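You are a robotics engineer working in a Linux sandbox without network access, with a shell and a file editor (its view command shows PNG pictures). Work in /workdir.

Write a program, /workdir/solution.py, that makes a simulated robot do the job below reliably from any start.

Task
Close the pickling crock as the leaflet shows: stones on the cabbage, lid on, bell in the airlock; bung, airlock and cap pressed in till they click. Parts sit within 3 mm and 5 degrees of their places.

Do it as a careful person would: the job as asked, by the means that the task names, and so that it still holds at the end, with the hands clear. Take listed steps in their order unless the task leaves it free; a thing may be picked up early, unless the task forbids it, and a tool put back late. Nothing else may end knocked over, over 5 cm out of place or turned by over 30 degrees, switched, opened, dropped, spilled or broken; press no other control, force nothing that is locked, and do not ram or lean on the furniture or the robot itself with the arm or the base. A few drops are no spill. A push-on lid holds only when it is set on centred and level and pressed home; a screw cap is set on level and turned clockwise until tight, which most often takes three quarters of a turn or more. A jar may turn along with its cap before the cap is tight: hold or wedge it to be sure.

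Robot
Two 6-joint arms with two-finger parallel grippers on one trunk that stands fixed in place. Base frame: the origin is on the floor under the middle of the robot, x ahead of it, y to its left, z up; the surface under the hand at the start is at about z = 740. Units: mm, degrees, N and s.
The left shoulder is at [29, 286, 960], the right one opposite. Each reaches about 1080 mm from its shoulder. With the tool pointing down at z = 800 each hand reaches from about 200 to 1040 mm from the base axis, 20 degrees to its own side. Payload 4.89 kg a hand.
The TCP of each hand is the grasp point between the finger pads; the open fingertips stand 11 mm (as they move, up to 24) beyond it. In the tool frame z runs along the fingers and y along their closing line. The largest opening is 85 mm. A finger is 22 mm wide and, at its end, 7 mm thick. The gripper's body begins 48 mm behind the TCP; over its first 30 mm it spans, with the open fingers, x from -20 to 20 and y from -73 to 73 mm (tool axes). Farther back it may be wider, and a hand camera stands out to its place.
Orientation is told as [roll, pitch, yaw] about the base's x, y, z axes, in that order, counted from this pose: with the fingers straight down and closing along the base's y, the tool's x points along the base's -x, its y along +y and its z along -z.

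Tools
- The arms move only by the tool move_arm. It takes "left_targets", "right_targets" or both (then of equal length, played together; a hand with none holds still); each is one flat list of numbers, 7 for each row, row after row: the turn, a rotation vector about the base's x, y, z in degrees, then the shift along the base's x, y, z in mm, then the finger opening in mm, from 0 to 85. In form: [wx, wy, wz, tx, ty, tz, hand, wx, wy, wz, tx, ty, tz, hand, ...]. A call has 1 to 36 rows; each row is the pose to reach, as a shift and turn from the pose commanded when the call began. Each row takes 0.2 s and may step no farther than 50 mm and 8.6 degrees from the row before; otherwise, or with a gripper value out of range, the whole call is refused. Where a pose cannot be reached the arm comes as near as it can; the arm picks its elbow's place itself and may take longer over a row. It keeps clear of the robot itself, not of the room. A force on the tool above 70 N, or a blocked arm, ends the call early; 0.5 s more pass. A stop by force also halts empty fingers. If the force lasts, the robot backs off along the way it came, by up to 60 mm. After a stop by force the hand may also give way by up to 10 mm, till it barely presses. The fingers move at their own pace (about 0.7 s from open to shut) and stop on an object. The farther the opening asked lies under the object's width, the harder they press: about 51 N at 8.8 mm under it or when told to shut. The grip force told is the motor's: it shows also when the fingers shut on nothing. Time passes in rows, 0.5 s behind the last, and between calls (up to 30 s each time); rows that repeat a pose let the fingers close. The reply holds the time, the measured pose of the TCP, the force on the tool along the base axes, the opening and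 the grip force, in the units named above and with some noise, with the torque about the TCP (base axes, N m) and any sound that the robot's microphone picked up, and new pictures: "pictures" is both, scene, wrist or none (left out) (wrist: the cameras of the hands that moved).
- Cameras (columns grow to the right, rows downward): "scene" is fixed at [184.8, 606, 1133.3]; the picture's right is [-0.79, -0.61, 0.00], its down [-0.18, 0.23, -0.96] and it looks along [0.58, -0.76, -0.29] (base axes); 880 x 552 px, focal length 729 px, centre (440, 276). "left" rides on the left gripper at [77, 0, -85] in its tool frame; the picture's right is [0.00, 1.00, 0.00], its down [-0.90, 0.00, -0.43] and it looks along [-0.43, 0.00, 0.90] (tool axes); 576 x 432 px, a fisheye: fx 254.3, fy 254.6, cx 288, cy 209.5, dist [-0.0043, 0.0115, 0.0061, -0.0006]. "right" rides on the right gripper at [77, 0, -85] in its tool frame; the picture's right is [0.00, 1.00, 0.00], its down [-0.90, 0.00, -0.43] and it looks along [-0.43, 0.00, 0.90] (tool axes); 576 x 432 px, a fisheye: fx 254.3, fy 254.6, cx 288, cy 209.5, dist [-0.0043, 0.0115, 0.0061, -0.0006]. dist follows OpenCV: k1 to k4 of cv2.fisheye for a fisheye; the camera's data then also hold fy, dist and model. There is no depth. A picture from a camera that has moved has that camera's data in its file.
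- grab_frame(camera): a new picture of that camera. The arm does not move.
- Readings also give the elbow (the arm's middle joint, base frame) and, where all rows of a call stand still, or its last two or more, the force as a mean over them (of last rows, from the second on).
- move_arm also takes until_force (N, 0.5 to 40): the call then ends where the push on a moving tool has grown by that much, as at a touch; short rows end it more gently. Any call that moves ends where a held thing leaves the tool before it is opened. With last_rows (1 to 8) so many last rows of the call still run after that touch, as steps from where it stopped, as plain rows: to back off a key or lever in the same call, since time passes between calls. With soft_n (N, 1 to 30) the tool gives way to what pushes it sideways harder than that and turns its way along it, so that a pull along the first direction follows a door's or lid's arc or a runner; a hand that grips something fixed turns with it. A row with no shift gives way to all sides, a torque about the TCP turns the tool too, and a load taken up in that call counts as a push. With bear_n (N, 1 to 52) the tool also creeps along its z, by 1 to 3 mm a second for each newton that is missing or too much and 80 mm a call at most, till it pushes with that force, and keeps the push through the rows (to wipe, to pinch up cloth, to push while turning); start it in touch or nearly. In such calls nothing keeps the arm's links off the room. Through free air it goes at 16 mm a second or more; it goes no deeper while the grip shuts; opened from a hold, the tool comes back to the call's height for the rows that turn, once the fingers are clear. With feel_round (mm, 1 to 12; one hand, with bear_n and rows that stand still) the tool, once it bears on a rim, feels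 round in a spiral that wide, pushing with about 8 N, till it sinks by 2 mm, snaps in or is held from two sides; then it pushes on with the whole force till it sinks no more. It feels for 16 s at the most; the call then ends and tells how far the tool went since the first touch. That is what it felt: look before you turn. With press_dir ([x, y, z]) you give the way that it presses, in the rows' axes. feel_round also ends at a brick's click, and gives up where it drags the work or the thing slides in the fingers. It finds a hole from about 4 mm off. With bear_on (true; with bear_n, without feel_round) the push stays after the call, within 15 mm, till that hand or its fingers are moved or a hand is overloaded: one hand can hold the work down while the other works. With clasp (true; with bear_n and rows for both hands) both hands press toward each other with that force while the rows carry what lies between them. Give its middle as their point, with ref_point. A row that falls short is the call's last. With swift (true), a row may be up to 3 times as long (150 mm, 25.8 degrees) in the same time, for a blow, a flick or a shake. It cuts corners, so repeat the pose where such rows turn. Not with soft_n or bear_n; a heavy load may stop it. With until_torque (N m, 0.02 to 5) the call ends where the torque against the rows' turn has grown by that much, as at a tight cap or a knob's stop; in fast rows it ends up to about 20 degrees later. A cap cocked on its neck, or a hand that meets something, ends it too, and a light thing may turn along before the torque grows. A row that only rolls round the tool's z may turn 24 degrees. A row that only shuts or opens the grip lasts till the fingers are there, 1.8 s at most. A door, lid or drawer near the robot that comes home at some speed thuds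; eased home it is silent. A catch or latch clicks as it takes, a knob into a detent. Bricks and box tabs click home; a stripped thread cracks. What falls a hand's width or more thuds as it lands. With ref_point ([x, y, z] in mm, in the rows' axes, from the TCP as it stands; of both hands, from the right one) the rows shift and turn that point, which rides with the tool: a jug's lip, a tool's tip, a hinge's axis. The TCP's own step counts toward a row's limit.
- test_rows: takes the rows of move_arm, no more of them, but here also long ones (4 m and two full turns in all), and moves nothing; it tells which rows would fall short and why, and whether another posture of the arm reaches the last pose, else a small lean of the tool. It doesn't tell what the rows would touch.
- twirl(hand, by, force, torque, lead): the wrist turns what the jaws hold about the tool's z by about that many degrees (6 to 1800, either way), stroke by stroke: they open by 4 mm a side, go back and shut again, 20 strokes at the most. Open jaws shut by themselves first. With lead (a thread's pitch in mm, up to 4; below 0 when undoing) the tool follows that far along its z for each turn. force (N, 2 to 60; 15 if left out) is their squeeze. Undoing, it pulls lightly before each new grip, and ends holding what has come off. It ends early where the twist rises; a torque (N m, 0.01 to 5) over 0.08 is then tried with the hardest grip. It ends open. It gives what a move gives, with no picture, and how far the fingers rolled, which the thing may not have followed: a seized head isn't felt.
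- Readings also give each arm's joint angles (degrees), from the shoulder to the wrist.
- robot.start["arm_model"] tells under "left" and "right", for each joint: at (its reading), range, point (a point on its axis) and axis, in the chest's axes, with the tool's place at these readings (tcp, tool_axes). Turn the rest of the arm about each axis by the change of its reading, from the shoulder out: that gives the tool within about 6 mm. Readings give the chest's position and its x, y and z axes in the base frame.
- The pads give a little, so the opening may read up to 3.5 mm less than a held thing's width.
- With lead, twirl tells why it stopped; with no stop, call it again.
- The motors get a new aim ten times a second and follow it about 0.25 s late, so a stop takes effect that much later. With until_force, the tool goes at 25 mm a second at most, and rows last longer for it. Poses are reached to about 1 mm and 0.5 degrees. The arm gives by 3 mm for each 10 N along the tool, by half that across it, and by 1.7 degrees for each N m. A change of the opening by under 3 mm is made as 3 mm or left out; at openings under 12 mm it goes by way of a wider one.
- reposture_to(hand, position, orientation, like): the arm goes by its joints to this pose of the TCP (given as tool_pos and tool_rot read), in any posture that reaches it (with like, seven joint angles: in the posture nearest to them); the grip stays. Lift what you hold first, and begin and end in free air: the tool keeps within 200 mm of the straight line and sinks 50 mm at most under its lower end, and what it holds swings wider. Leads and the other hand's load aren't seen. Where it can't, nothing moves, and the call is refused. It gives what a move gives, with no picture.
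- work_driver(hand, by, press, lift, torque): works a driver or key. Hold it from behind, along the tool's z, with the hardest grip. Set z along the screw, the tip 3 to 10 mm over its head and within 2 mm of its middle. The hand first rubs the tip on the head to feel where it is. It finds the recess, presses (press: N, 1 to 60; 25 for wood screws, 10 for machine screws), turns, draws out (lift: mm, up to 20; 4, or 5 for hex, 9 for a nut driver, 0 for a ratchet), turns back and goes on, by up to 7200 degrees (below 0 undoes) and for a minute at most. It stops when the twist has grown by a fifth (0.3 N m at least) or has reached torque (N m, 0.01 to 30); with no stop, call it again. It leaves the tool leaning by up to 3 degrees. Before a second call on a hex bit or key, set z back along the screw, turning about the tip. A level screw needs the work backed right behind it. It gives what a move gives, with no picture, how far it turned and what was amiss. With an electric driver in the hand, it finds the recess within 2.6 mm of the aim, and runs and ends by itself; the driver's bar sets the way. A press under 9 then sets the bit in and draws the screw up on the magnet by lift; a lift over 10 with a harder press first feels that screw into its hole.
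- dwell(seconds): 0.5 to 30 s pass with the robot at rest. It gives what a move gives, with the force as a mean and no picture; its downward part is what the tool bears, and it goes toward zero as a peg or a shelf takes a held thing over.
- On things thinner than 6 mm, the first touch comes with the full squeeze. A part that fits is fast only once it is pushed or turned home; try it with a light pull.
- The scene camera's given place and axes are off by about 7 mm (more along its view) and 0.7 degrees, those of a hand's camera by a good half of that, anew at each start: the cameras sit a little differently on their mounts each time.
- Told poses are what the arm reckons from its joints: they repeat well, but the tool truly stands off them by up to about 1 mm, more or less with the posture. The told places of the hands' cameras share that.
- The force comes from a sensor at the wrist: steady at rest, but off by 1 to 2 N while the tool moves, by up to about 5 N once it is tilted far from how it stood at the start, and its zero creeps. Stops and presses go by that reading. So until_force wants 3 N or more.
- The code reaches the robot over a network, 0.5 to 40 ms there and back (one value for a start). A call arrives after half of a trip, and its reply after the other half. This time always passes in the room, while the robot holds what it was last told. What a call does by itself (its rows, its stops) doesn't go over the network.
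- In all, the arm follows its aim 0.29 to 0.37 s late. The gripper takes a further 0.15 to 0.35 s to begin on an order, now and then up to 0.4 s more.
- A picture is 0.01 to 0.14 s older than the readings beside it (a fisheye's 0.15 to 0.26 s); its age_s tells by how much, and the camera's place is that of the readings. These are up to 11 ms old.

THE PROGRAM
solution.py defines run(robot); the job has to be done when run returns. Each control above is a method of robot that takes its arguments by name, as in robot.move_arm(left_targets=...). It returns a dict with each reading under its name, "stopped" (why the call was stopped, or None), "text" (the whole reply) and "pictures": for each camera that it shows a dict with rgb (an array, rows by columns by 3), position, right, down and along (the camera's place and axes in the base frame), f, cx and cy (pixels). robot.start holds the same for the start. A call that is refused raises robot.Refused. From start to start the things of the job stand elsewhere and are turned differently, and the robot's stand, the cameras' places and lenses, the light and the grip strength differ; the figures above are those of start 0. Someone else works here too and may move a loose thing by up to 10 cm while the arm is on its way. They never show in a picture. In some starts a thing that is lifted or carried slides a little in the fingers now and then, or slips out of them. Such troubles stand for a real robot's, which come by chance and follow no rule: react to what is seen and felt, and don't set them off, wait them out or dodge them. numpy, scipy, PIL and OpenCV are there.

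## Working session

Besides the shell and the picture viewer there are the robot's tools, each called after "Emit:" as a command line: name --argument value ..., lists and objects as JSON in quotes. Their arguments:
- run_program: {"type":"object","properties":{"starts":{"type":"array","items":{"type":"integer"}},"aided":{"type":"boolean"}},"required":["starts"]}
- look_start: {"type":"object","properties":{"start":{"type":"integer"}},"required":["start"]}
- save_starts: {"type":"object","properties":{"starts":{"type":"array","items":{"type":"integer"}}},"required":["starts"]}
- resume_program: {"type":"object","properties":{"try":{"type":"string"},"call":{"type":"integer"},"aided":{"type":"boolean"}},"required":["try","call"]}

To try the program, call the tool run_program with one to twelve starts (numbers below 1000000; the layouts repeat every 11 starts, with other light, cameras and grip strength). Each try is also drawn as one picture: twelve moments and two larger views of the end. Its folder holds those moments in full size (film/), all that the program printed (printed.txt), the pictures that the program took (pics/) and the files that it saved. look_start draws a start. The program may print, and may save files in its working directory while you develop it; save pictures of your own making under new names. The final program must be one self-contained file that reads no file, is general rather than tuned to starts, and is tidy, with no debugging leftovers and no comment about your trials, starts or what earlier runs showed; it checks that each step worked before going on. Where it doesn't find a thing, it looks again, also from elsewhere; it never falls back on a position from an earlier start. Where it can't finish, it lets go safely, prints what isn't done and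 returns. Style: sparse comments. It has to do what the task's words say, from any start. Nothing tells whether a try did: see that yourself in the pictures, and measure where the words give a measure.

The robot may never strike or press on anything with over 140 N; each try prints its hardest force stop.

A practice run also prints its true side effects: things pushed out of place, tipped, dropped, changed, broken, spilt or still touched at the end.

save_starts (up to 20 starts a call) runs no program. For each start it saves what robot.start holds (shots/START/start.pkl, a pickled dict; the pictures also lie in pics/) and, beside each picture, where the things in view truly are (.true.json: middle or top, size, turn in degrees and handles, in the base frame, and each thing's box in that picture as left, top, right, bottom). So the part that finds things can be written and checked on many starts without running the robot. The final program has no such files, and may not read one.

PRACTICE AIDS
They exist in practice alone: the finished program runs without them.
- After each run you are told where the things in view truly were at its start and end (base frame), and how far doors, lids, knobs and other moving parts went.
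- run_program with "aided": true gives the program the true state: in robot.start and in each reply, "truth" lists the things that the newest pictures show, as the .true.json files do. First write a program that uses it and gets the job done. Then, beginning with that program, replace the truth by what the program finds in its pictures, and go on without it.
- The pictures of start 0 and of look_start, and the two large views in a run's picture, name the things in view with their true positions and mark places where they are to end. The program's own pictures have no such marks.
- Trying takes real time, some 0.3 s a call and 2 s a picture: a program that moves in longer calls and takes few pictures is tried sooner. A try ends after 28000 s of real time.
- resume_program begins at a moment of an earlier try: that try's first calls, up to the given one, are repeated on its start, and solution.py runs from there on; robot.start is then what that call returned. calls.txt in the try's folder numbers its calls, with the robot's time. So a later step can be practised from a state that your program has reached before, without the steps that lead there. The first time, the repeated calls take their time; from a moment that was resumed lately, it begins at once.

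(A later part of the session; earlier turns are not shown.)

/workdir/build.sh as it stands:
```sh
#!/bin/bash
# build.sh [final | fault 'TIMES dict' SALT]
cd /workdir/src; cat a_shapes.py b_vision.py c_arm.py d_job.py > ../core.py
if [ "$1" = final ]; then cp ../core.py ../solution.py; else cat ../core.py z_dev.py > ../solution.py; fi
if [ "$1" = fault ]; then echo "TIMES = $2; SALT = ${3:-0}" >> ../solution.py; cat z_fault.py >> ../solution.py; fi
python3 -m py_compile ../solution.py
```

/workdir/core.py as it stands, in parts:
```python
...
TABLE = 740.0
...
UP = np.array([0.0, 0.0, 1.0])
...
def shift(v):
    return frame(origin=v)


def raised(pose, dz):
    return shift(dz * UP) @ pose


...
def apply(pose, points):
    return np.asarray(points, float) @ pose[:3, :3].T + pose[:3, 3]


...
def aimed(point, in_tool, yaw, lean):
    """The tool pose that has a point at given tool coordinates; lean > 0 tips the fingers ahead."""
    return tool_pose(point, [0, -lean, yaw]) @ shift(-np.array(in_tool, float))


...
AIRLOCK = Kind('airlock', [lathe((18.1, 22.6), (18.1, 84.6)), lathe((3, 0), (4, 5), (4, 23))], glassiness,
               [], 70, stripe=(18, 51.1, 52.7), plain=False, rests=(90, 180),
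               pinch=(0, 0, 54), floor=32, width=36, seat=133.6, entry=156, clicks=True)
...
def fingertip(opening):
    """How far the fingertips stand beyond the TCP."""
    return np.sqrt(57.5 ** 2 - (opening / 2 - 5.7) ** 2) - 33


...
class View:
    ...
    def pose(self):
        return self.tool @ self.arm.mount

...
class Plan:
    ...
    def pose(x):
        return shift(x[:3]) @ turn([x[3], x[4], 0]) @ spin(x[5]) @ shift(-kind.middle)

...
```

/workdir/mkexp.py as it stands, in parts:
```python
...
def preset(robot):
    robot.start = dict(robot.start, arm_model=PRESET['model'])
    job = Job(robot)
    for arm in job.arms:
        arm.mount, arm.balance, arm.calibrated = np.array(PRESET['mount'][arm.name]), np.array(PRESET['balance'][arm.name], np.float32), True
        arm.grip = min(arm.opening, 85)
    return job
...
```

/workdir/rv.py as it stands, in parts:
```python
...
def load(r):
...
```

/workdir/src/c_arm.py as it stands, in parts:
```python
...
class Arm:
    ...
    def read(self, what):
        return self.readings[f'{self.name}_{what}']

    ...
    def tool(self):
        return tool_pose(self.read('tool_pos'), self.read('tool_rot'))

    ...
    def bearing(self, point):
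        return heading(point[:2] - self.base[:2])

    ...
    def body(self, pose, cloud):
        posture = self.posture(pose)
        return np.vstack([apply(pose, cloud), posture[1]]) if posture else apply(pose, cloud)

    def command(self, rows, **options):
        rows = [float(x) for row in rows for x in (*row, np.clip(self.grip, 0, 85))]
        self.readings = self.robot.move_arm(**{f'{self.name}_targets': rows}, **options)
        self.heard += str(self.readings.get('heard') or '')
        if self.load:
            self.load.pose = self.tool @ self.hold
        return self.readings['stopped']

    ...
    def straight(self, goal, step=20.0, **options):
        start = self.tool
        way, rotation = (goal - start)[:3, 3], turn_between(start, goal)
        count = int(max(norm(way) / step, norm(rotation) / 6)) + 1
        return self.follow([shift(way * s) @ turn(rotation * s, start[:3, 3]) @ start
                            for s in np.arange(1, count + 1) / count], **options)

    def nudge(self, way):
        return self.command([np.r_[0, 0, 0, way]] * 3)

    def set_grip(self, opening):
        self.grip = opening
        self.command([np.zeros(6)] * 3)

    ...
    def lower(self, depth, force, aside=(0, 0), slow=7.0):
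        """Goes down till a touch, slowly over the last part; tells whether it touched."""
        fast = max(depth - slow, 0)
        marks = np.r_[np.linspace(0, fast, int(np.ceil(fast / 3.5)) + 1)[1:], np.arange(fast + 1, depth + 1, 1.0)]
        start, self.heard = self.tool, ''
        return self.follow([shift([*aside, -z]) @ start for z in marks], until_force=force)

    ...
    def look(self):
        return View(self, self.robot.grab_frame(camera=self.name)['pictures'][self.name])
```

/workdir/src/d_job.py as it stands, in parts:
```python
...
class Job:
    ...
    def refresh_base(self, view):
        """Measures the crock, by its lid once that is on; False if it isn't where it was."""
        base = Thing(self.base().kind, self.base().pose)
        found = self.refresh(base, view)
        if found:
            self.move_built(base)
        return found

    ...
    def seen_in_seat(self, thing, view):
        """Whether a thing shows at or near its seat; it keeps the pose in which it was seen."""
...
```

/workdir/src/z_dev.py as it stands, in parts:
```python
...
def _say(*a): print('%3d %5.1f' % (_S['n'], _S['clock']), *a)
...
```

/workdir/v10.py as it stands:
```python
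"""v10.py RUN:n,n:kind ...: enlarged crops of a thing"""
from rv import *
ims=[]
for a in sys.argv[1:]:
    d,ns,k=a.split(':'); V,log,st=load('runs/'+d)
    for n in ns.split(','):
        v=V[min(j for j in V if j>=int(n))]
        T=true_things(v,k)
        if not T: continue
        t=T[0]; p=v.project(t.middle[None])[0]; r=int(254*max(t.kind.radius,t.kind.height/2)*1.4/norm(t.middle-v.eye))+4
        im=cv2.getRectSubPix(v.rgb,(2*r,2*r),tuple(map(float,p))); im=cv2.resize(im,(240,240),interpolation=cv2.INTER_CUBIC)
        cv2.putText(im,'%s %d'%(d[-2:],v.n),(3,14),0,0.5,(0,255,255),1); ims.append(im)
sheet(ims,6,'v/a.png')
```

Emit:
run_program --starts '[43,44,45,46,47,48,49,50,51,52,53,54]' --aided true

```text
start 43: the program ran to its end; ended at 264 s after 153 calls; force stops 0; side effects: none; picture: runs/027_start43/film.png
truly, at the start (base frame, mm): pickling crock middle [822.0, -129.0, 797.0], turned -76.0 degrees; pickling stone middle [617.0, 87.0, 757.0], turned -98.0 degrees; pickling stone middle [758.0, 95.0, 757.0], turned -131.0 degrees; oak lid middle [895.0, -363.0, 759.0], turned 99.0 degrees; float bell middle [904.0, -527.0, 766.0], turned -11.0 degrees; bored bung middle [641.0, -101.0, 752.0], turned -60.0 degrees; airlock middle [886.0, 51.0, 758.0], turned 56.0 degrees; airlock cap middle [637.0, -395.0, 746.0], turned 173.0 degrees
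truly, at the end (base frame, mm): pickling crock middle [822.0, -129.0, 797.0], turned -76.0 degrees; oak lid middle [821.0, -129.0, 866.0], turned 114.0 degrees; float bell middle [821.0, -129.0, 926.0], turned 22.0 degrees; bored bung middle [821.0, -129.0, 884.0], turned -57.0 degrees; airlock middle [821.0, -129.0, 916.0], turned 166.0 degrees; airlock cap middle [821.0, -129.0, 956.0], turned -157.0 degrees
The crock is closed.

start 44: the program ran to its end; ended at 324 s after 189 calls; force stops 0; side effects: none; picture: runs/027_start44/film.png
truly, at the start (base frame, mm): pickling crock middle [823.0, -172.0, 797.0], turned -71.0 degrees; pickling stone middle [585.0, -150.0, 757.0], turned 52.0 degrees; pickling stone middle [811.0, 65.0, 757.0], turned 116.0 degrees; oak lid middle [799.0, -405.0, 759.0], turned -88.0 degrees; float bell middle [833.0, -558.0, 766.0], turned 20.0 degrees; bored bung middle [730.0, -610.0, 752.0], turned -159.0 degrees; airlock middle [694.0, 271.0, 758.0], turned 84.0 degrees; airlock cap middle [585.0, -426.0, 746.0], turned -94.0 degrees; airlock holder middle [790.0, 200.0, 754.0], turned -90.0 degrees
truly, at the end (base frame, mm): pickling crock middle [823.0, -172.0, 797.0], turned -71.0 degrees; oak lid middle [822.0, -171.0, 866.0], turned -57.0 degrees; float bell middle [820.0, -171.0, 926.0], turned 52.0 degrees; bored bung middle [822.0, -171.0, 884.0], turned -115.0 degrees; airlock middle [822.0, -171.0, 916.0], turned 150.0 degrees; airlock cap middle [822.0, -171.0, 956.0], turned -63.0 degrees
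 38  68.0    !! stopped in row 5 (left hand): the held thing left the tool; the commanded pose is now the measured one []
Trying again: the left arm stopped in row 5 (left hand): the held thing left the tool; the commanded pose is now the measured one.
The crock is closed.

start 45: the program ran to its end; ended at 301 s after 174 calls; force stops 0; side effects: none; picture: runs/027_start45/film.png
truly, at the start (base frame, mm): pickling crock middle [545.0, -83.0, 797.0], turned -55.0 degrees; pickling stone middle [649.0, 189.0, 757.0], turned 100.0 degrees; pickling stone middle [863.0, -26.0, 757.0], turned 167.0 degrees; oak lid middle [804.0, -285.0, 759.0], turned 175.0 degrees; float bell middle [892.0, -118.0, 766.0], turned 81.0 degrees; bored bung middle [667.0, -320.0, 752.0], turned 177.0 degrees; airlock middle [878.0, 315.0, 758.0], turned 97.0 degrees; airlock cap middle [952.0, -449.0, 746.0], turned -131.0 degrees; airlock holder middle [790.0, 300.0, 754.0], turned -90.0 degrees
truly, at the end (base frame, mm): pickling crock middle [545.0, -83.0, 797.0], turned -55.0 degrees; oak lid middle [546.0, -82.0, 866.0], turned -168.0 degrees; float bell middle [545.0, -83.0, 926.0], turned 82.0 degrees; bored bung middle [546.0, -82.0, 884.0], turned -165.0 degrees; airlock middle [546.0, -82.0, 916.0], turned 150.0 degrees; airlock cap middle [546.0, -82.0, 956.0], turned -101.0 degrees
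Trying again: the lid is not where it was.
The crock is closed.

start 46: the program ran to its end; ended at 274 s after 154 calls; force stops 0; side effects: none; picture: runs/027_start46/film.png
truly, at the start (base frame, mm): pickling crock middle [818.0, -131.0, 797.0], turned -4.0 degrees; pickling stone middle [766.0, 195.0, 757.0], turned 180.0 degrees; pickling stone middle [937.0, 267.0, 757.0], turned -86.0 degrees; oak lid middle [767.0, -402.0, 759.0], turned 90.0 degrees; float bell middle [502.0, -274.0, 766.0], turned -122.0 degrees; bored bung middle [558.0, -331.0, 752.0], turned -141.0 degrees; airlock middle [754.0, 63.0, 758.0], turned -90.0 degrees; airlock cap middle [674.0, -242.0, 746.0], turned 146.0 degrees; airlock holder middle [790.0, 300.0, 754.0], turned -90.0 degrees
truly, at the end (base frame, mm): pickling crock middle [818.0, -131.0, 797.0], turned -4.0 degrees; oak lid middle [818.0, -132.0, 866.0], turned 123.0 degrees; float bell middle [818.0, -132.0, 926.0], turned -105.0 degrees; bored bung middle [818.0, -132.0, 884.0], turned -129.0 degrees; airlock middle [818.0, -132.0, 916.0], turned 159.0 degrees; airlock cap middle [818.0, -132.0, 956.0], turned 146.0 degrees
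The crock is closed.

start 47: the program ran to its end; ended at 305 s after 173 calls; force stops 0; side effects: none; picture: runs/027_start47/film.png
truly, at the start (base frame, mm): pickling crock middle [878.0, -140.0, 797.0], turned 97.0 degrees; pickling stone middle [582.0, -25.0, 757.0], turned 122.0 degrees; pickling stone middle [815.0, 50.0, 757.0], turned 16.0 degrees; oak lid middle [873.0, -377.0, 759.0], turned -68.0 degrees; float bell middle [689.0, -234.0, 766.0], turned 30.0 degrees; bored bung middle [717.0, -322.0, 752.0], turned -107.0 degrees; airlock middle [857.0, 175.0, 758.0], turned 1.0 degrees; airlock cap middle [978.0, -563.0, 746.0], turned 112.0 degrees; airlock holder middle [840.0, 250.0, 754.0], turned -90.0 degrees
truly, at the end (base frame, mm): pickling crock middle [878.0, -140.0, 797.0], turned 97.0 degrees; oak lid middle [878.0, -139.0, 866.0], turned -57.0 degrees; float bell middle [878.0, -139.0, 926.0], turned 49.0 degrees; bored bung middle [878.0, -139.0, 883.0], turned -93.0 degrees; airlock middle [878.0, -139.0, 916.0], turned 132.0 degrees; airlock cap middle [878.0, -139.0, 956.0], turned 143.0 degrees
 88 154.2    !!  ['heard: pop']
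The crock is closed.

start 48: the program ran to its end; ended at 369 s after 222 calls; force stops 0; side effects: none; picture: runs/027_start48/film.png
truly, at the start (base frame, mm): pickling crock middle [837.0, -228.0, 797.0], turned -17.0 degrees; pickling stone middle [666.0, -35.0, 757.0], turned -14.0 degrees; pickling stone middle [904.0, -22.0, 757.0], turned 24.0 degrees; oak lid middle [669.0, -562.0, 759.0], turned 62.0 degrees; float bell middle [675.0, -392.0, 766.0], turned 154.0 degrees; bored bung middle [646.0, -297.0, 752.0], turned -145.0 degrees; airlock middle [707.0, 106.0, 758.0], turned 171.0 degrees; airlock cap middle [954.0, -425.0, 746.0], turned 136.0 degrees; airlock holder middle [840.0, 150.0, 754.0], turned -90.0 degrees
truly, at the end (base frame, mm): pickling crock middle [837.0, -228.0, 797.0], turned -17.0 degrees; pickling stone middle [838.0, -190.0, 825.0], turned 0.0 degrees; pickling stone middle [839.0, -266.0, 825.0], turned -180.0 degrees; oak lid middle [837.0, -229.0, 866.0], turned 92.0 degrees; float bell middle [837.0, -229.0, 926.0], turned 172.0 degrees; bored bung middle [837.0, -229.0, 884.0], turned -144.0 degrees; airlock middle [837.0, -229.0, 916.0], turned -180.0 degrees; airlock cap middle [837.0, -229.0, 956.0], turned 151.0 degrees
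 83 145.5    !! stopped in row 5 (right hand): the held thing left the tool; the commanded pose is now the measured one []
Trying again: the right arm stopped in row 5 (right hand): the held thing left the tool; the commanded pose is now the measured one.
The crock is closed.

start 49: the program ran to its end; ended at 308 s after 184 calls; force stops 0; side effects: none; picture: runs/027_start49/film.png
truly, at the start (base frame, mm): pickling crock middle [795.0, -172.0, 797.0], turned -90.0 degrees; pickling stone middle [696.0, 120.0, 757.0], turned 96.0 degrees; pickling stone middle [832.0, 42.0, 757.0], turned 125.0 degrees; oak lid middle [789.0, -406.0, 759.0], turned 60.0 degrees; float bell middle [626.0, -128.0, 766.0], turned 48.0 degrees; bored bung middle [602.0, -502.0, 752.0], turned -58.0 degrees; airlock middle [541.0, -135.0, 758.0], turned 34.0 degrees; airlock cap middle [893.0, -591.0, 746.0], turned 63.0 degrees; airlock holder middle [790.0, 200.0, 754.0], turned -90.0 degrees; leaflet middle [1049.0, -235.0, 873.0], turned -96.0 degrees
truly, at the end (base frame, mm): pickling crock middle [795.0, -172.0, 797.0], turned -90.0 degrees; pickling stone middle [763.0, -192.0, 825.0], turned 120.0 degrees; oak lid middle [794.0, -172.0, 866.0], turned 89.0 degrees; float bell middle [794.0, -173.0, 926.0], turned 49.0 degrees; bored bung middle [794.0, -172.0, 884.0], turned -16.0 degrees; airlock middle [794.0, -172.0, 916.0], turned -165.0 degrees; airlock cap middle [794.0, -172.0, 956.0], turned 93.0 degrees
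Trying again: a stone has shifted.
The crock is closed.

start 50: the program ran to its end; ended at 341 s after 191 calls; force stops 0; side effects: none; picture: runs/027_start50/film.png
truly, at the start (base frame, mm): pickling crock middle [827.0, -86.0, 797.0], turned -177.0 degrees; pickling stone middle [589.0, 36.0, 757.0], turned -173.0 degrees; pickling stone middle [845.0, 112.0, 757.0], turned -152.0 degrees; oak lid middle [783.0, -323.0, 759.0], turned -65.0 degrees; float bell middle [695.0, -173.0, 766.0], turned -95.0 degrees; bored bung middle [695.0, -116.0, 752.0], turned -97.0 degrees; airlock middle [899.0, 240.0, 758.0], turned -38.0 degrees; airlock cap middle [662.0, -525.0, 746.0], turned -7.0 degrees; airlock holder middle [790.0, 250.0, 754.0], turned -90.0 degrees
truly, at the end (base frame, mm): pickling crock middle [827.0, -86.0, 797.0], turned -177.0 degrees; oak lid middle [826.0, -87.0, 866.0], turned -50.0 degrees; float bell middle [827.0, -87.0, 926.0], turned -93.0 degrees; bored bung middle [827.0, -87.0, 884.0], turned -113.0 degrees; airlock middle [827.0, -87.0, 916.0], turned 159.0 degrees; airlock cap middle [827.0, -87.0, 956.0], turned 37.0 degrees
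Trying again: the stone is not where it was.
The crock is closed.

start 51: the program ran to its end; ended at 316 s after 181 calls; force stops 0; side effects: none; picture: runs/027_start51/film.png
truly, at the start (base frame, mm): pickling crock middle [840.0, -97.0, 797.0], turned 86.0 degrees; pickling stone middle [898.0, 94.0, 757.0], turned 162.0 degrees; pickling stone middle [704.0, 121.0, 757.0], turned -104.0 degrees; oak lid middle [837.0, -298.0, 759.0], turned -89.0 degrees; float bell middle [707.0, -431.0, 766.0], turned 62.0 degrees; bored bung middle [639.0, -17.0, 752.0], turned 155.0 degrees; airlock middle [805.0, 399.0, 758.0], turned 163.0 degrees; airlock cap middle [778.0, -558.0, 746.0], turned 1.0 degrees; airlock holder middle [788.0, 285.0, 754.0], turned -114.0 degrees
truly, at the end (base frame, mm): pickling crock middle [840.0, -97.0, 797.0], turned 86.0 degrees; oak lid middle [841.0, -98.0, 866.0], turned -75.0 degrees; float bell middle [842.0, -98.0, 926.0], turned 95.0 degrees; bored bung middle [841.0, -98.0, 884.0], turned 139.0 degrees; airlock middle [841.0, -98.0, 916.0], turned 43.0 degrees; airlock cap middle [841.0, -98.0, 956.0], turned 30.0 degrees
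The crock is closed.

start 52: the program ran to its end; ended at 302 s after 165 calls; force stops 0; side effects: none; picture: runs/027_start52/film.png
truly, at the start (base frame, mm): pickling crock middle [856.0, -311.0, 797.0], turned 0.0 degrees; pickling stone middle [664.0, 122.0, 757.0], turned 116.0 degrees; pickling stone middle [868.0, -50.0, 757.0], turned 102.0 degrees; oak lid middle [551.0, -290.0, 759.0], turned 161.0 degrees; float bell middle [778.0, 66.0, 766.0], turned 56.0 degrees; bored bung middle [589.0, -133.0, 752.0], turned 26.0 degrees; airlock middle [646.0, 285.0, 758.0], turned 124.0 degrees; airlock cap middle [881.0, -466.0, 746.0], turned 116.0 degrees; airlock holder middle [790.0, 300.0, 754.0], turned -90.0 degrees
truly, at the end (base frame, mm): pickling crock middle [856.0, -311.0, 797.0], turned 0.0 degrees; oak lid middle [857.0, -311.0, 866.0], turned 157.0 degrees; float bell middle [856.0, -308.0, 926.0], turned 36.0 degrees; bored bung middle [857.0, -311.0, 884.0], turned 10.0 degrees; airlock middle [857.0, -311.0, 916.0], turned -126.0 degrees; airlock cap middle [857.0, -311.0, 956.0], turned 41.0 degrees
Trying again: the airlock is not where it was.
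The crock is closed.

start 53: the program ran to its end; ended at 295 s after 177 calls; force stops 0; side effects: none; picture: runs/027_start53/film.png
truly, at the start (base frame, mm): pickling crock middle [792.0, -235.0, 797.0], turned -90.0 degrees; pickling stone middle [586.0, -145.0, 757.0], turned 163.0 degrees; pickling stone middle [965.0, 115.0, 757.0], turned -60.0 degrees; oak lid middle [783.0, -435.0, 759.0], turned -89.0 degrees; float bell middle [891.0, -592.0, 766.0], turned -4.0 degrees; bored bung middle [639.0, -246.0, 752.0], turned -14.0 degrees; airlock middle [774.0, 22.0, 758.0], turned 74.0 degrees; airlock cap middle [761.0, -720.0, 746.0], turned 174.0 degrees; airlock holder middle [790.0, 150.0, 754.0], turned -90.0 degrees
truly, at the end (base frame, mm): pickling crock middle [792.0, -235.0, 797.0], turned -90.0 degrees; oak lid middle [791.0, -235.0, 866.0], turned -73.0 degrees; float bell middle [791.0, -235.0, 926.0], turned 8.0 degrees; bored bung middle [791.0, -235.0, 884.0], turned -12.0 degrees; airlock middle [791.0, -235.0, 916.0], turned 150.0 degrees; airlock cap middle [791.0, -235.0, 956.0], turned -157.0 degrees
Trying again: the stone is not where it was.
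The crock is closed.

start 54: the program ran to its end; ended at 261 s after 149 calls; force stops 0; side effects: none; picture: runs/027_start54/film.png
truly, at the start (base frame, mm): pickling crock middle [822.0, -129.0, 797.0], turned -75.0 degrees; pickling stone middle [617.0, 87.0, 757.0], turned -98.0 degrees; pickling stone middle [758.0, 95.0, 757.0], turned -131.0 degrees; oak lid middle [895.0, -362.0, 759.0], turned 99.0 degrees; float bell middle [904.0, -527.0, 766.0], turned -11.0 degrees; bored bung middle [641.0, -101.0, 752.0], turned -60.0 degrees; airlock middle [886.0, 52.0, 758.0], turned 56.0 degrees; airlock cap middle [637.0, -395.0, 746.0], turned 173.0 degrees
truly, at the end (base frame, mm): pickling crock middle [822.0, -129.0, 797.0], turned -75.0 degrees; oak lid middle [821.0, -129.0, 866.0], turned 115.0 degrees; float bell middle [820.0, -128.0, 926.0], turned 22.0 degrees; bored bung middle [821.0, -129.0, 884.0], turned -57.0 degrees; airlock middle [821.0, -129.0, 916.0], turned 166.0 degrees; airlock cap middle [821.0, -129.0, 956.0], turned -156.0 degrees
The crock is closed.
```

```bash
cd /workdir; ./lg 027_start47 "pop" 8 6; echo; ./lg 027_start49 "stone has shifted" 14 22; echo; ./lg 027_start52 "plan bell" 0 26; for r in runs/027*; do echo $r $(awk '/plan cap/{f=1} f&&/ lower /{printf "%s ", $NF} f&&/ press /{printf "%s ", $4}' $r/log.txt) $(grep "seen_in_seat.* bell" $r/log.txt | tail -1 | cut -c28-100) $(grep "inspect" $r/log.txt | tail -2 | head -1| cut -c20-); done
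```

```text
76 134.4 r bung [716.0, -321.8, 752.5] t0.0 err [-1.0, 0.2, 0.5] T0 q[0.99]
77 137.3 pick w21.1 f55 F[ 0. -0.2 3.9]
79 141.5 ch bung [877.6, -140.1, 908.1] t2.5 err [-1.4, -0.1, 0.1] T5 q[0.29, 0.57] w32.0
79 141.5 r lid [878.2, -140.2, 866.0] t0.0 err [-0.8, -0.2, 0.0] T0 q[0.89]
81 142.9 ch bung [878.3, -139.7, 904.4] t0.1 err [-0.7, 0.3, 0.4] T2 q[0.86, 0.87] w32.3
81 142.9 r lid [878.2, -140.2, 866.0] t0.0 err [-0.8, -0.2, 0.0] T0 q[0.91]
82 146.2 lower True F[0. 0. 2.] foot-seat 1.9
87 152.9 !! ['heard: snap']
88 154.2 !! ['heard: pop']
89 155.6 press True F[ 0.3 -0.2 3.4] z909.2
90 157.7 !! ['heard: snap']
93 160.3 r lid [878.0, -140.5, 866.0] t0.0 err [-1.0, 0.5, 0.0] T0 q[0.74]
93 160.3 seen_in_seat True bung [877.7, -140.6, 883.5] t0.0 err [-0.3, 0.4, 0.5] T0 q[0.96]
93 160.3 inspect True off [-0.3 -0.2 0. ]
93 160.3 plan airlock pick [12.0, 0.0, -1.0] left RELAY cost 12.8 open 48 place [534.0, 108.0, 771.0] [0.0, 0.0, -30.0] (15.0s)

55 98.0 r stone [696.0, 121.7, 756.7] t0.0 err [0.0, 1.7, -0.3] T0 dyaw 0.0 q[0.98]
56 99.7 pick w13.9 f46 F[-1.5 -0.3 1.1]
59 106.9 ch stone [826.4, -151.1, 878.3] t0.1 err [0.4, 0.9, -0.7] T0 dyaw -0.4 q[1.0, 0.98] w13.9
59 106.9 r crock [794.9, -171.7, 797.0] t0.0 err [-0.1, 0.3, 0.0] T0 q[1.0]
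61 108.1 ch stone [827.9, -152.5, 878.3] t0.1 err [-0.1, 0.5, -0.7] T0 dyaw -0.4 q[0.98, 0.98] w13.9
61 108.1 r crock [794.9, -171.6, 797.0] t0.0 err [-0.1, 0.4, 0.0] T0 q[0.99]
62 113.6 lower True F[ 0.4 -0.3 -2.3] foot-seat -0.4
66 118.7 r crock [794.8, -171.6, 797.0] t0.0 err [-0.2, 0.4, 0.0] T0 q[1.0]
66 118.7 seen_in_seat True stone [826.3, -153.9, 824.8] t0.0 err [-0.7, 0.1, -0.2] T0 dyaw -0.7 q[1.0]
66 118.7 inspect True off [-1. -0.9 0. ]
66 118.7 plan lid pick [0.0, -0.0, -15.0] right final cost 0.0 open 68 place [795.0, -172.0, 890.0] [0.0, 0.0, 15.0]
68 122.2 r crock [794.6, -171.6, 797.0] t0.0 err [-0.4, 0.4, 0.0] T0 q[1.0]
68 122.2 seen_in_seat True stone [761.1, -187.7, 824.7] t0.0 err [0.1, 0.3, -0.3] T0 dyaw 0.2 q[0.96]
68 122.2 seen_in_seat True stone [825.5, -153.9, 824.8] t0.0 err [-1.5, 0.1, -0.2] T0 dyaw 0.5 q[0.95]
Trying again: a stone has shifted.
75 133.4 examine at [ 790. -406.]: lid [789.9, -406.0, 759.0] t0.0 err [0.9, -0.0, 0.0] T0 q0.96 (1.5s)
75 133.4 plan stone pick [0.0, 0.0, -60.0] right final cost 2.6 open 36 place [767.0, -188.0, 851.0] [0.0, 0.0, -59.0]
77 139.8 r stone [761.6, -187.3, 824.7] t0.0 err [0.6, 0.7, -0.3] T0 dyaw 0.1 q[1.0]
79 142.1 r stone [761.4, -187.7, 824.8] t0.0 err [0.4, 0.3, -0.2] T0 dyaw -0.3 q[0.94]
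80 144.0 pick w13.9 f46 F[ 0.1 -0.1 0.7]
82 145.7 ch stone [762.6, -189.5, 878.9] t0.2 err [0.6, 1.5, -0.1] T0 dyaw 0.3 q[0.92, 0.98] w13.9
82 145.7 r crock [794.9, -171.4, 797.0] t0.0 err [-0.1, 0.6, 0.0] T0 q[0.98]
83 150.9 lower True F[-0.5 0. -1. ] foot-seat -0.0
87 156.2 r crock [794.8, -171.6, 797.0] t0.0 err [-0.2, 0.4, 0.0] T0 q[1.0]
87 156.2 seen_in_seat True stone [763.0, -189.8, 824.7] t0.0 err [0.0, 2.2, -0.3] T0 dyaw -0.0 q[0.98]
87 156.2 inspect True off [ 0.5 0.8 -0. ]
87 156.2 plan lid pick [-0.0, -0.0, -15.0] right final cost 0.0 open 68 place [795.0, -172.0, 890.0] [0.0, 0.0, 15.0]
89 159.7 r crock [794.5, -171.6, 797.0] t0.0 err [-0.5, 0.4, 0.0] T0 q[1.0]
89 159.7 seen_in_seat True stone [762.5, -190.3, 824.8] t0.0 err [-0.5, 1.7, -0.2] T0 dyaw 0.1 q[0.96]
89 159.7 seen_in_seat True stone [825.5, -152.3, 824.8] t0.0 err [-1.5, 1.7, -0.2] T0 dyaw 2.8 q[0.75]
89 159.7 plan lid pick [-0.0, -0.0, -15.0] right final cost 0.0 open 68 place [795.0, -172.0, 890.0] [0.0, 0.0, 15.0]
91 162.4 r lid [790.0, -406.0, 759.0] t0.0 err [1.0, 0.0, 0.0] T0 q[1.0]
93 164.5 r lid [789.8, -405.5, 759.0] t0.0 err [0.8, 0.5, 0.0] T0 q[1.0]
94 166.9 pick w44.4 f45 F[-0.7 -0.7 1.4]
96 170.2 ch lid [794.3, -170.9, 880.4] t0.2 err [0.3, 0.1, 0.4] T0 q[0.96, 0.98] w44.4
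97 173.3 lower True F[-0.2 -0.2 -1.2] foot-seat -0.2
101 177.6 seen_in_seat True lid [794.4, -172.0, 866.0] t0.0 err [0.4, 0.0, 0.0] T0 q[0.93]

131 247.9 plan bell pick [-0.0, 0.0, 30.0] right final cost 0.0 open 46 place [857.0, -311.0, 983.0] [0.0, 0.0, -0.0]
133 251.5 r bell [778.3, 65.4, 766.0] t0.0 err [0.3, -0.6, -0.0] T0 q[1.0]
135 253.3 r bell [778.4, 65.8, 766.0] t0.0 err [0.4, -0.2, -0.0] T0 q[0.99]
136 255.2 pick w24.1 f52 F[ 0.4 -0.4 0.8]
138 259.7 ch bell [860.1, -311.1, 991.1] t1.1 err [-0.9, -1.1, 1.1] T0 q[0.3, 0.47] w23.5
138 259.7 r lid [856.5, -311.0, 866.0] t0.0 err [-0.5, -1.0, 0.0] T0 q[0.9]
140 260.9 ch bell [856.7, -309.8, 990.9] t0.2 err [-0.3, 0.2, 0.9] T1 q[0.86, 0.88] w23.5
140 260.9 r lid [855.9, -310.9, 866.0] t0.0 err [-1.1, -0.9, 0.0] T0 q[0.91]
141 265.1 lower False F[ 0.1 -0.6 1.3] foot-seat 19.9
145 269.6 r lid [856.9, -310.7, 866.0] t0.0 err [-0.1, -0.7, 0.0] T0 q[0.93]
145 269.6 seen_in_seat True bell [855.2, -308.0, 926.0] t0.0 err [0.2, -1.0, -0.0] T0 q[0.96]
145 269.6 inspect True off [-1.7 2.7 0. ]
145 269.6 plan cap pick [0.0, -16.0, 75.0] right final cost 1.8 open 65 place [857.0, -311.0, 976.0] [-0.0, -16.0, -0.0]
147 273.9 r cap [880.6, -467.2, 746.0] t0.0 err [-0.4, -1.2, 0.0] T0 q[1.0]
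149 275.8 r cap [880.6, -467.0, 746.0] t0.0 err [-0.4, -1.0, 0.0] T0 q[0.97]
150 277.7 pick w42.8 f52 F[-0.1 0.4 1.3]
152 281.9 ch cap [856.1, -310.7, 970.8] t0.2 err [-0.9, -0.7, -0.2] T0 q[1.0, 1.0] w42.8
152 281.9 r lid [856.7, -310.7, 866.0] t0.0 err [-0.3, -0.7, 0.0] T0 q[0.82]
153 285.8 lower True F[ 0.6 -1.2 2.2] foot-seat 1.8
157 290.7 !! ['heard: snap']
159 293.2 press True F[ 0. -1. 0.4] z976.8
163 297.3 r lid [857.4, -311.2, 866.0] t0.0 err [0.4, -0.2, 0.0] T0 q[0.83]
163 297.3 seen_in_seat True cap [857.3, -311.3, 956.0] t0.0 err [0.3, -0.3, 0.0] T0 q[1.0]
163 297.3 inspect True off [-0.2 -0.1 0. ]
The crock is closed.
runs/027_start43 1.5 True bell [820.8, -129.0, 926.0] t0.0 err [-0.2, 0.0, -0.0] T0 q[1.0] rue off [0. 0. 0.]
runs/027_start44 1.3 True bell [820.1, -170.5, 926.0] t0.0 err [0.1, 0.5, -0.0] T0 q[1.0] rue off [-2.2 0.7 0. ]
runs/027_start45 1.1 True bell [546.0, -82.4, 926.0] t0.0 err [1.0, 0.6, -0.0] T0 q[0.96] rue off [ 0.2 -0.2 0. ]
runs/027_start46 1.3 True bell [817.7, -131.2, 926.0] t0.0 err [-0.3, 0.8, -0.0] T0 q[1.0] rue off [-0.4 0.3 0. ]
runs/027_start47 1.1 True bell [878.4, -138.4, 926.0] t0.0 err [0.4, 0.6, -0.0] T0 q[0.87] rue off [0.7 0.4 0. ]
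runs/027_start48 1.4 True bell [836.7, -228.9, 926.0] t0.0 err [-0.3, 0.1, -0.0] T0 q[0.98] rue off [0. 0.7 0. ]
runs/027_start49 1.2 True bell [793.7, -172.5, 926.0] t0.0 err [-0.3, 0.5, -0.0] T0 q[1.0] rue off [ 0.3 -0.2 0. ]
runs/027_start50 1.7 True bell [827.2, -87.1, 926.0] t0.0 err [0.2, -0.1, -0.0] T0 q[0.93] rue off [ 0.2 -0.1 0. ]
runs/027_start51 1.6 True bell [841.3, -98.7, 926.0] t0.0 err [0.3, -1.7, -0.0] T0 q[1.0] rue off [0.8 0.4 0. ]
runs/027_start52 1.8 True bell [855.2, -308.0, 926.0] t0.0 err [0.2, -1.0, -0.0] T0 q[0.96] rue off [-1.7 2.7 0. ]
runs/027_start53 1.5 True bell [790.5, -234.2, 926.0] t0.0 err [-0.5, 0.8, -0.0] T0 q[0.96] rue off [-0.2 -0.1 0. ]
runs/027_start54 1.1 True bell [820.6, -128.0, 926.0] t0.0 err [-0.4, 0.0, -0.0] T0 q[1.0] rue off [-0.2 1.2 0. ]
```

```bash
cd /workdir; for r in runs/01[0-9]* runs/02*; do [ -f $r/log.txt ] && awk -v r=$r '/seen_in_seat True bell/{b=1;next} b&&/inspect/{sub(/.*off/,""); gsub(/[][]/,""); printf "%.1f ", sqrt($1*$1+$2*$2); b=0}' $r/log.txt; done | tr ' ' '\n' | sort -n | tr '\n' ' '; echo; grep -l "pop" runs/*/log.txt
cat > t_47.py <<'E'
import pickle, numpy as np, sys
d,a,b,h=sys.argv[1],int(sys.argv[2]),int(sys.argv[3]),sys.argv[4]
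start, log = pickle.load(open('runs/%s/rec.pkl'%d,'rb'))
for n in range(a,b+1):
    name, kw, r = log[n-1]
    if name=='move_arm':
        rows=np.array(kw[h+'_targets']).reshape(-1,7)
        print(n, rows[-1,3:].round(1).tolist(), r[h+'_tool_pos'], r[h+'_contact_force'], r[h+'_opening'], r.get('heard'))
E
python3 t_47.py 027_start47 82 91 left; python3 t_47.py 027_start47 82 91 right 2>/dev/null; grep -h "press" runs/027*/log.txt | cut -c10-60 | paste - - - | head -14
```

```text
0.0 0.1 0.2 0.2 0.2 0.2 0.2 0.3 0.3 0.3 0.4 0.4 0.4 0.4 0.4 0.4 0.4 0.4 0.5 0.5 0.6 0.6 0.6 0.6 0.6 0.6 0.6 0.7 0.7 0.7 0.8 0.8 0.8 0.8 0.9 1.1 1.2 1.3 1.6 1.8 1.8 1.9 2.3 3.2 
runs/027_start47/log.txt
82 [-0.0, -0.5, -24.9, 0.0] [882.4, -139.9, 910.3] [0.0, 0.0, 2.0] 32.3 None
83 [0.0, 0.0, 0.0, 0.0] [882.4, -139.9, 910.3] [0.2, -0.1, 1.3] 32.3 None
84 [0.0, 0.0, -3.0, 0.0] [882.5, -139.9, 910.0] [0.1, -0.2, 5.8] 32.3 None
85 [-0.0, -0.0, -3.0, 0.0] [882.5, -139.9, 909.7] [-0.6, -0.3, 10.4] 32.3 None
86 [-0.1, -0.0, -3.0, 0.0] [882.6, -139.8, 909.4] [-1.5, -0.3, 13.9] 32.3 None
87 [-0.3, -0.0, -3.0, 0.0] [882.6, -139.7, 909.0] [-1.3, -0.4, 18.5] 32.3 snap
88 [0.0, 0.0, 8.6, 0.0] [882.6, -139.7, 909.2] [0.1, -0.4, 4.9] 32.3 pop
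89 [0.0, 0.0, 1.8, 0.0] [882.6, -139.7, 909.2] [0.3, -0.2, 3.4] 32.3 None
90 [0.0, 0.0, 0.0, 46.3] [882.4, -139.8, 908.6] [0.2, 0.1, 0.7] 45.9 snap
91 [0.0, 0.0, 24.2, 46.3] [882.0, -139.3, 933.0] [0.2, -0.1, 0.1] 45.9 None
 press True F[-0.5  0.9  3.1] z910.8 	 press True F[ 2.5  3.2 -2.1] z936.8 	 press True F[-0.4  0.1  0.4] z974.4 
 press False F[2.7 0.9 3.4] z912.1 	 press True F[0.3 0.2 1. ] z920.2 	 press True F[ 2.6 -2.7  1.8] z939.5 
 press True F[1.9 0.3 3.5] z974.3 	 press False F[0.9 0.  0.1] z912.5 	 press True F[ 0.7 -0.2  0.5] z920.3 
 press True F[1.9 1.  1.6] z938.6 	 press True F[-0.5  0.4  0.8] z976.1 	 press True F[ 0.  -0.8  2.5] z911.0 
 press True F[1.2 0.9 3. ] z938.1 	 press True F[ 0.2 -1.6  2.4] z975.4 	 press True F[ 0.3 -0.2  3.4] z909.2 
 press True F[0.5 0.2 3.2] z936.3 	 press True F[0.7 0.  3.8] z976.7 	 press False F[1.7 1.3 2.3] z912.2 
 press True F[-0.2  0.8  2. ] z920.1 	 press True F[-0.2 -0.6  3.2] z935.0 	 press True F[ 0.1  0.9 -0.1] z975.7 
 press False F[1.9 1.3 3.4] z911.3 	 press True F[ 0.1 -0.3  0.8] z920.6 	 press True F[ 1.2 -2.5  6.1] z936.7 
 press True F[-0.9  0.2  3. ] z974.7 	 press False F[-0.1 -0.2  3.3] z913.6 	 press True F[1.9 1.6 2.9] z921.5 
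 press True F[ 1.5 -1.1  2.6] z939.2 	 press True F[0.8 0.4 0.6] z976.5 	 press False F[3.2 1.3 2.6] z912.3 
 press True F[2.2 1.5 2.6] z920.8 	 press True F[ 3.1 -2.5  4. ] z939.7 	 press True F[-0.4  1.5 -0.2] z975.8 
 press True F[ 0.5 -0.1  1.2] z911.1 	 press True F[ 2.2 -1.2  3.8] z933.4 	 press True F[ 0.  -1.   0.4] z976.8 
 press False F[1.1 0.6 1. ] z913.1 	 press True F[1.3 1.3 2.5] z921.0 	 press True F[ 0.4 -0.7  2.7] z938.7 
 press True F[-1.4  0.1  2.1] z974.8 	 press True F[-0.3  0.3  0.4] z910.9 	 press True F[-0.1  1.   4.1] z935.4 Traceback (most recent call last):
  File "/workdir/t_47.py", line 7, in <module>
    rows=np.array(kw[h+'_targets']).reshape(-1,7)
                  ~~^^^^^^^^^^^^^^
KeyError: 'left_targets'
```

```bash
cd /workdir; cat mkexp.py; python3 v10.py 027_start52:138,140,145:bell 027_start44:165,170,172:bell 027_start52:131,129:airlock; grep -n "inspect\|seen_in_seat" runs/027_start44/log.txt | tail -5 | cut -c1-100
```

```text
"""mkexp.py RUN BODY.py : solution.py = core + body, with the run's arm model, mounts and balances as PRESET"""
import sys, pickle
from rv import *
d=sys.argv[1]; V,log,st=load(d); arms={v.arm.name:v.arm for v in V.values()}
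am=json_=st['arm_model']
import json
def plain(x): return x.tolist() if hasattr(x,'tolist') else {k:plain(v) for k,v in x.items()} if isinstance(x,dict) else [plain(v) for v in x] if isinstance(x,(list,tuple)) else x
pre='\nPRESET = %r\n'%dict(model=plain(am),mount={n:a.mount.tolist() for n,a in arms.items()},balance={n:a.balance.tolist() for n,a in arms.items()})
pre+='''
def preset(robot):
    robot.start = dict(robot.start, arm_model=PRESET['model'])
    job = Job(robot)
    for arm in job.arms:
        arm.mount, arm.balance, arm.calibrated = np.array(PRESET['mount'][arm.name]), np.array(PRESET['balance'][arm.name], np.float32), True
        arm.grip = min(arm.opening, 85)
    return job
'''
open('solution.py','w').write(open('core.py').read()+pre+open(sys.argv[2]).read()+open('src/z_dev.py').read())
88:151 262.9 inspect True off [ 1.3 -0.6  0. ] 
101:168 290.0 seen_in_seat True bell [820.1, -170.5, 926.0] t0.0 err [0.1, 0.5, -0.0] T0 q[1.0] 
102:168 290.0 inspect True off [-2.2  0.7  0. ] 
113:187 319.3 seen_in_seat True cap [822.3, -171.0, 956.0] t0.0 err [0.3, -0.0, 0.0] T0 q[1.0] 
114:187 319.3 inspect True off [-0.3  0.3  0. ] 
```

View /workdir/v/a.png

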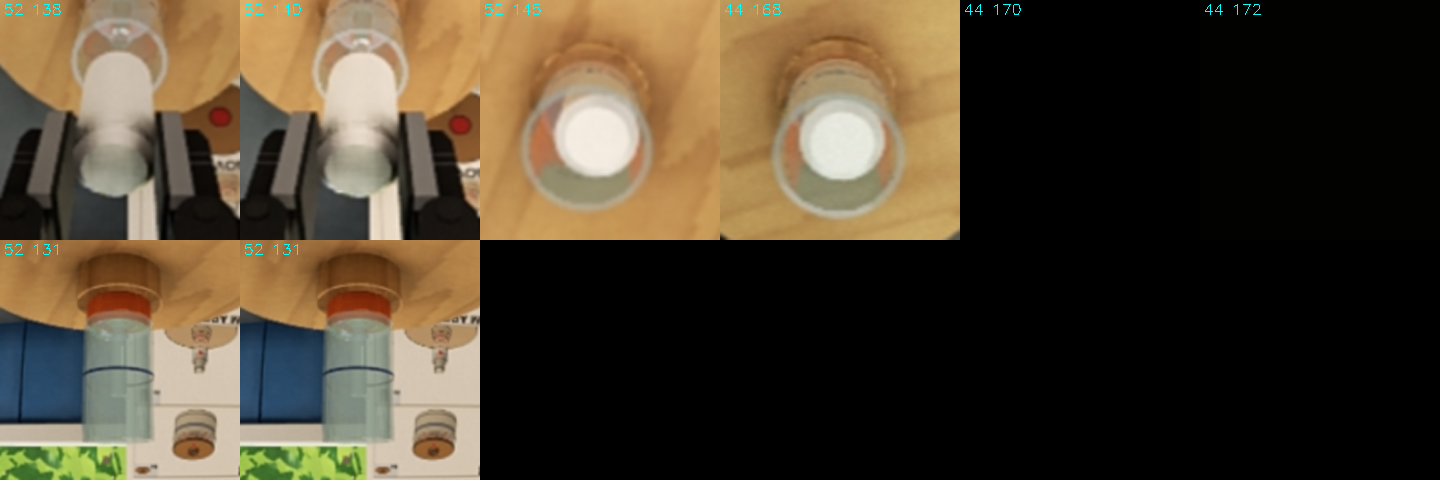

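```bash
cd /workdir; cat > v/body.py <<'E'
def run(robot):
    job = preset(robot); arm = min(job.arms, key=lambda a: norm(a.tool[:2, 3] - [857, -311]))
    job.crock.pose = shift([856, -311, 740])
    for t in job.steps[2:6]: t.pose = shift([856.7, -310.8, 740 + t.kind.seat]); t.done = True
    bell = job.steps[5]; bell.done = False; bell.pose = shift([855.2, -308, 900])
    home = arm.tool
    def measure():
        arm.grip = 85.0; arm.straight(home); view = arm.look(); job.refresh_base(view); job.seen_in_seat(bell, view)
        off = (bell.pose - job.lid.pose)[:3, 3] * [1, 1, 0]; _say('OFF', off.round(1)); return off
    off = measure()
    for target, force in (((0, 0), 3), ((2.5, 0), 3), ((0, 0), 3), ((0, -2.5), 6), ((0, 0), 6)):
        way = np.r_[target, 0] - off
        top = np.r_[job.lid.pose[:2, 3], TABLE + AIRLOCK.seat + AIRLOCK.height + 4] - way / 2
        arm.grip = 0
        arm.straight(aimed(top + 15 * UP, [0, 0, fingertip(0)], arm.bearing(top), 0)); arm.set_grip(0)
        arm.straight(aimed(top, [0, 0, fingertip(0)], arm.bearing(top), 0))
        arm.lower(14, 3, slow=8); _say('touch', apply(arm.tool, [0, 0, fingertip(0)]).round(1), arm.force)
        arm.nudge([0, 0, -0.3 * force]); _say('push', arm.force)
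        arm.command([np.r_[0, 0, 0, way * s] for s in (0.25, 0.5, 0.75, 1, 1)]); _say('drag', way.round(1), arm.force, arm.tool[:3, 3])
        arm.straight(raised(arm.tool, 25), 5)
        off = measure()
E
./build.sh; python3 mkexp.py runs/027_start52 v/body.py
```

```text
(no output)
```

Emit:
resume_program --try "027_start52" --call 145 --aided true

```text
start 52: the program ran to its end; ended at 336 s after 47 calls; force stops 0; side effects: none; picture: runs/028_start52/film.png
truly, at the start (base frame, mm): pickling crock middle [856.0, -311.0, 797.0], turned 0.0 degrees; pickling stone middle [664.0, 122.0, 757.0], turned 116.0 degrees; pickling stone middle [868.0, -50.0, 757.0], turned 102.0 degrees; oak lid middle [551.0, -290.0, 759.0], turned 161.0 degrees; float bell middle [778.0, 66.0, 766.0], turned 56.0 degrees; bored bung middle [589.0, -133.0, 752.0], turned 26.0 degrees; airlock middle [646.0, 285.0, 758.0], turned 124.0 degrees; airlock cap middle [881.0, -466.0, 746.0], turned 116.0 degrees; airlock holder middle [790.0, 300.0, 754.0], turned -90.0 degrees
truly, at the end (base frame, mm): pickling crock middle [856.0, -311.0, 797.0], turned 0.0 degrees; pickling stone middle [856.0, -348.0, 825.0], turned -180.0 degrees; pickling stone middle [856.0, -273.0, 825.0], turned 0.0 degrees; oak lid middle [857.0, -310.0, 866.0], turned 157.0 degrees; float bell middle [855.0, -307.0, 926.0], turned 36.0 degrees; bored bung middle [857.0, -310.0, 884.0], turned 10.0 degrees; airlock middle [857.0, -310.0, 916.0], turned -127.0 degrees; airlock cap middle [881.0, -466.0, 746.0], turned 116.0 degrees; leaflet middle [1063.0, -95.0, 873.0], turned -89.0 degrees
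```

```bash
cd /workdir; cut -c1-130 runs/028_start52/log.txt | grep -v refresh
```

```text
  2 270.6 seen_in_seat True bell [855.1, -307.8, 926.0] t0.0 err [0.1, -0.8, -0.0] T0 q[0.96] 
  2 270.6 OFF [-1.8  2.7  0. ]
  6 277.7 lower True F[ 0.1 -0.5  1.2] foot-seat  
  6 277.7 touch [ 856.2 -308.3  951.3] [ 0.1 -0.5  1.2]
  7 279.0 push [ 0.  -0.6  3.1]
  8 280.6 drag [ 1.8 -2.7  0. ] [-1.2  0.1  4.4] [ 857.9 -310.6  976.2]
 11 284.1 seen_in_seat True bell [854.5, -308.2, 926.0] t0.0 err [-0.5, -1.2, -0.0] T0 q[0.98] 
 11 284.1 OFF [-1.6  2.9  0. ]
 15 291.1 lower True F[-0.1 -1.7  1.5] foot-seat  
 15 291.1 touch [ 854.8 -309.7  951.4] [-0.1 -1.7  1.5]
 16 292.3 push [ 0.  -1.6  3.8]
 17 293.9 drag [ 4.1 -2.9  0. ] [-1.7  0.   3.9] [ 857.5 -312.6  976.7]
 20 297.4 seen_in_seat True bell [855.4, -308.3, 926.0] t0.0 err [0.4, -1.3, -0.0] T0 q[1.0] 
 20 297.4 OFF [-1.7  2.8  0. ]
 24 303.9 lower True F[ 0.2 -0.2  1.5] foot-seat  
 24 303.9 touch [ 856.7 -309.1  951.5] [ 0.2 -0.2  1.5]
 25 305.2 push [-0.1 -0.3  3.2]
 26 306.8 drag [ 1.7 -2.8  0. ] [-0.6  0.8  3.9] [ 858.1 -311.2  976.2]
 29 310.3 seen_in_seat True bell [855.1, -307.8, 926.0] t0.0 err [0.1, -0.8, -0.0] T0 q[1.0] 
 29 310.3 OFF [-1.6  2.8  0. ]
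 33 317.2 lower True F[-0.5 -0.6  1.4] foot-seat  
 33 317.2 touch [ 856.  -307.6  951.2] [-0.5 -0.6  1.4]
 34 318.5 push [-0.9 -0.9  4.5]
 35 320.1 drag [ 1.6 -5.3  0. ] [-0.5  1.7  6.9] [ 857.  -312.7  976.7]
 38 323.6 seen_in_seat True bell [855.3, -308.0, 926.0] t0.0 err [0.3, -1.0, -0.0] T0 q[0.98] 
 38 323.6 OFF [-1.6  2.8  0. ]
 42 329.7 lower True F[-0.2 -0.5  2.3] foot-seat  
 42 329.7 touch [ 856.  -309.   951.5] [-0.2 -0.5  2.3]
 43 331.0 push [ 0.5 -1.3  4.2]
 44 332.6 drag [ 1.6 -2.8  0. ] [-1.6  0.8  5.3] [ 857.  -311.2  976. ]
 47 336.1 seen_in_seat True bell [855.2, -307.9, 926.0] t0.0 err [0.2, -0.9, -0.0] T0 q[1.0] 
 47 336.1 OFF [-1.6  2.7  0. ]
```

```bash
cd /workdir; python3 - <<'E'
s=open('v/body.py').read()
s=s.replace("for target, force in (((0, 0), 3), ((2.5, 0), 3), ((0, 0), 3), ((0, -2.5), 6), ((0, 0), 6)):","for target, force, tw in (((0, 0), 3, 60), ((2.5, 0), 3, 90), ((0, 0), 3, 90), ((0, -2.5), 6, 60), ((0, 0), 6, 90)):")
s=s.replace("arm.bearing(top), 0)","arm.bearing(top) - tw / 2, 0)")
s=s.replace("[np.r_[0, 0, 0, way * s] for s in (0.25, 0.5, 0.75, 1, 1)]","[np.r_[0, 0, tw * s, way * min(s * 1.3, 1)] for s in np.r_[np.linspace(0, 1, 17)[1:], 1]]")
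open('v/body.py','w').write(s)
E
python3 mkexp.py runs/027_start52 v/body.py
```

```text
(no output)
```

Emit:
resume_program --try "027_start52" --call 145 --aided true

```text
start 52: the program ran to its end; ended at 355 s after 47 calls; force stops 0; side effects: none; picture: runs/029_start52/film.png
truly, at the start (base frame, mm): pickling crock middle [856.0, -311.0, 797.0], turned 0.0 degrees; pickling stone middle [664.0, 122.0, 757.0], turned 116.0 degrees; pickling stone middle [868.0, -50.0, 757.0], turned 102.0 degrees; oak lid middle [551.0, -290.0, 759.0], turned 161.0 degrees; float bell middle [778.0, 66.0, 766.0], turned 56.0 degrees; bored bung middle [589.0, -133.0, 752.0], turned 26.0 degrees; airlock middle [646.0, 285.0, 758.0], turned 124.0 degrees; airlock cap middle [881.0, -466.0, 746.0], turned 116.0 degrees; airlock holder middle [790.0, 300.0, 754.0], turned -90.0 degrees
truly, at the end (base frame, mm): pickling crock middle [856.0, -311.0, 797.0], turned 0.0 degrees; oak lid middle [857.0, -310.0, 866.0], turned 157.0 degrees; float bell middle [858.0, -307.0, 926.0], turned 42.0 degrees; bored bung middle [857.0, -310.0, 884.0], turned 10.0 degrees; airlock middle [857.0, -310.0, 916.0], turned -127.0 degrees; airlock cap middle [881.0, -466.0, 746.0], turned 116.0 degrees; leaflet middle [1063.0, -95.0, 873.0], turned -89.0 degrees
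```

```bash
cd /workdir; cut -c1-130 runs/029_start52/log.txt | grep -v "refresh\|lower"
```

```text
  2 270.6 seen_in_seat True bell [855.2, -307.9, 926.0] t0.0 err [0.2, -0.9, -0.0] T0 q[0.98] 
  2 270.6 OFF [-1.8  2.7  0. ]
  6 277.2 touch [ 856.4 -309.4  951.2] [ 0.1 -0.8  1.3]
  7 278.4 push [ 0.3 -0.6  3.4]
  8 282.5 drag [ 1.8 -2.7  0. ] [-0.3 -0.6  2.9] [ 857.6 -312.3  975.7]
 11 286.8 seen_in_seat True bell [855.3, -312.3, 926.0] t0.0 err [0.3, -0.3, -0.0] T0 q[0.98] 
 11 286.8 OFF [-1.6 -1.9  0. ]
 15 293.7 touch [ 855.3 -311.4  951.4] [ 0.3 -0.5  1. ]
 16 294.9 push [ 0.2 -0.9  3.6]
 17 298.9 drag [4.1 1.9 0. ] [-0.3 -1.   3.2] [ 858.8 -309.1  975.5]
 20 303.6 seen_in_seat True bell [859.3, -309.2, 926.0] t0.0 err [0.3, -0.2, -0.0] T0 q[0.98] 
 20 303.6 OFF [2.3 1.7 0. ]
 24 310.5 touch [ 858.9 -310.   951.4] [ 0.6 -0.3  1.1]
 25 311.8 push [ 1.  -0.6  3.5]
 26 315.8 drag [-2.3 -1.7  0. ] [ 0.1 -0.9  3.1] [ 856.5 -311.7  975.5]
 29 320.5 seen_in_seat True bell [854.9, -311.4, 926.0] t0.0 err [-0.1, -0.4, -0.0] T0 q[1.0] 
 29 320.5 OFF [-2.  -0.4  0. ]
 33 327.9 touch [ 856.2 -309.5  951.3] [ 0.3 -0.3  1.5]
 34 329.1 push [-0.2 -0.1  4.3]
 35 333.1 drag [ 2.  -2.1  0. ] [-0.6 -0.1  5.3] [ 857.5 -312.1  975.4]
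 38 337.4 seen_in_seat True bell [857.8, -313.8, 926.0] t0.0 err [-0.2, -0.8, -0.0] T0 q[0.85] 
 38 337.4 OFF [ 0.8 -3.2  0. ]
 42 344.6 touch [ 857.  -311.8  951.2] [ 0.  -0.8  1.4]
 43 345.8 push [-0.3 -0.5  4.4]
 44 349.9 drag [-0.8  3.2  0. ] [ 0.2 -0.7  4.4] [ 856.9 -308.3  975.6]
 47 354.5 seen_in_seat True bell [858.1, -307.5, 926.0] t0.0 err [0.1, -0.5, -0.0] T0 q[1.0] 
 47 354.5 OFF [1.5 2.7 0. ]
```

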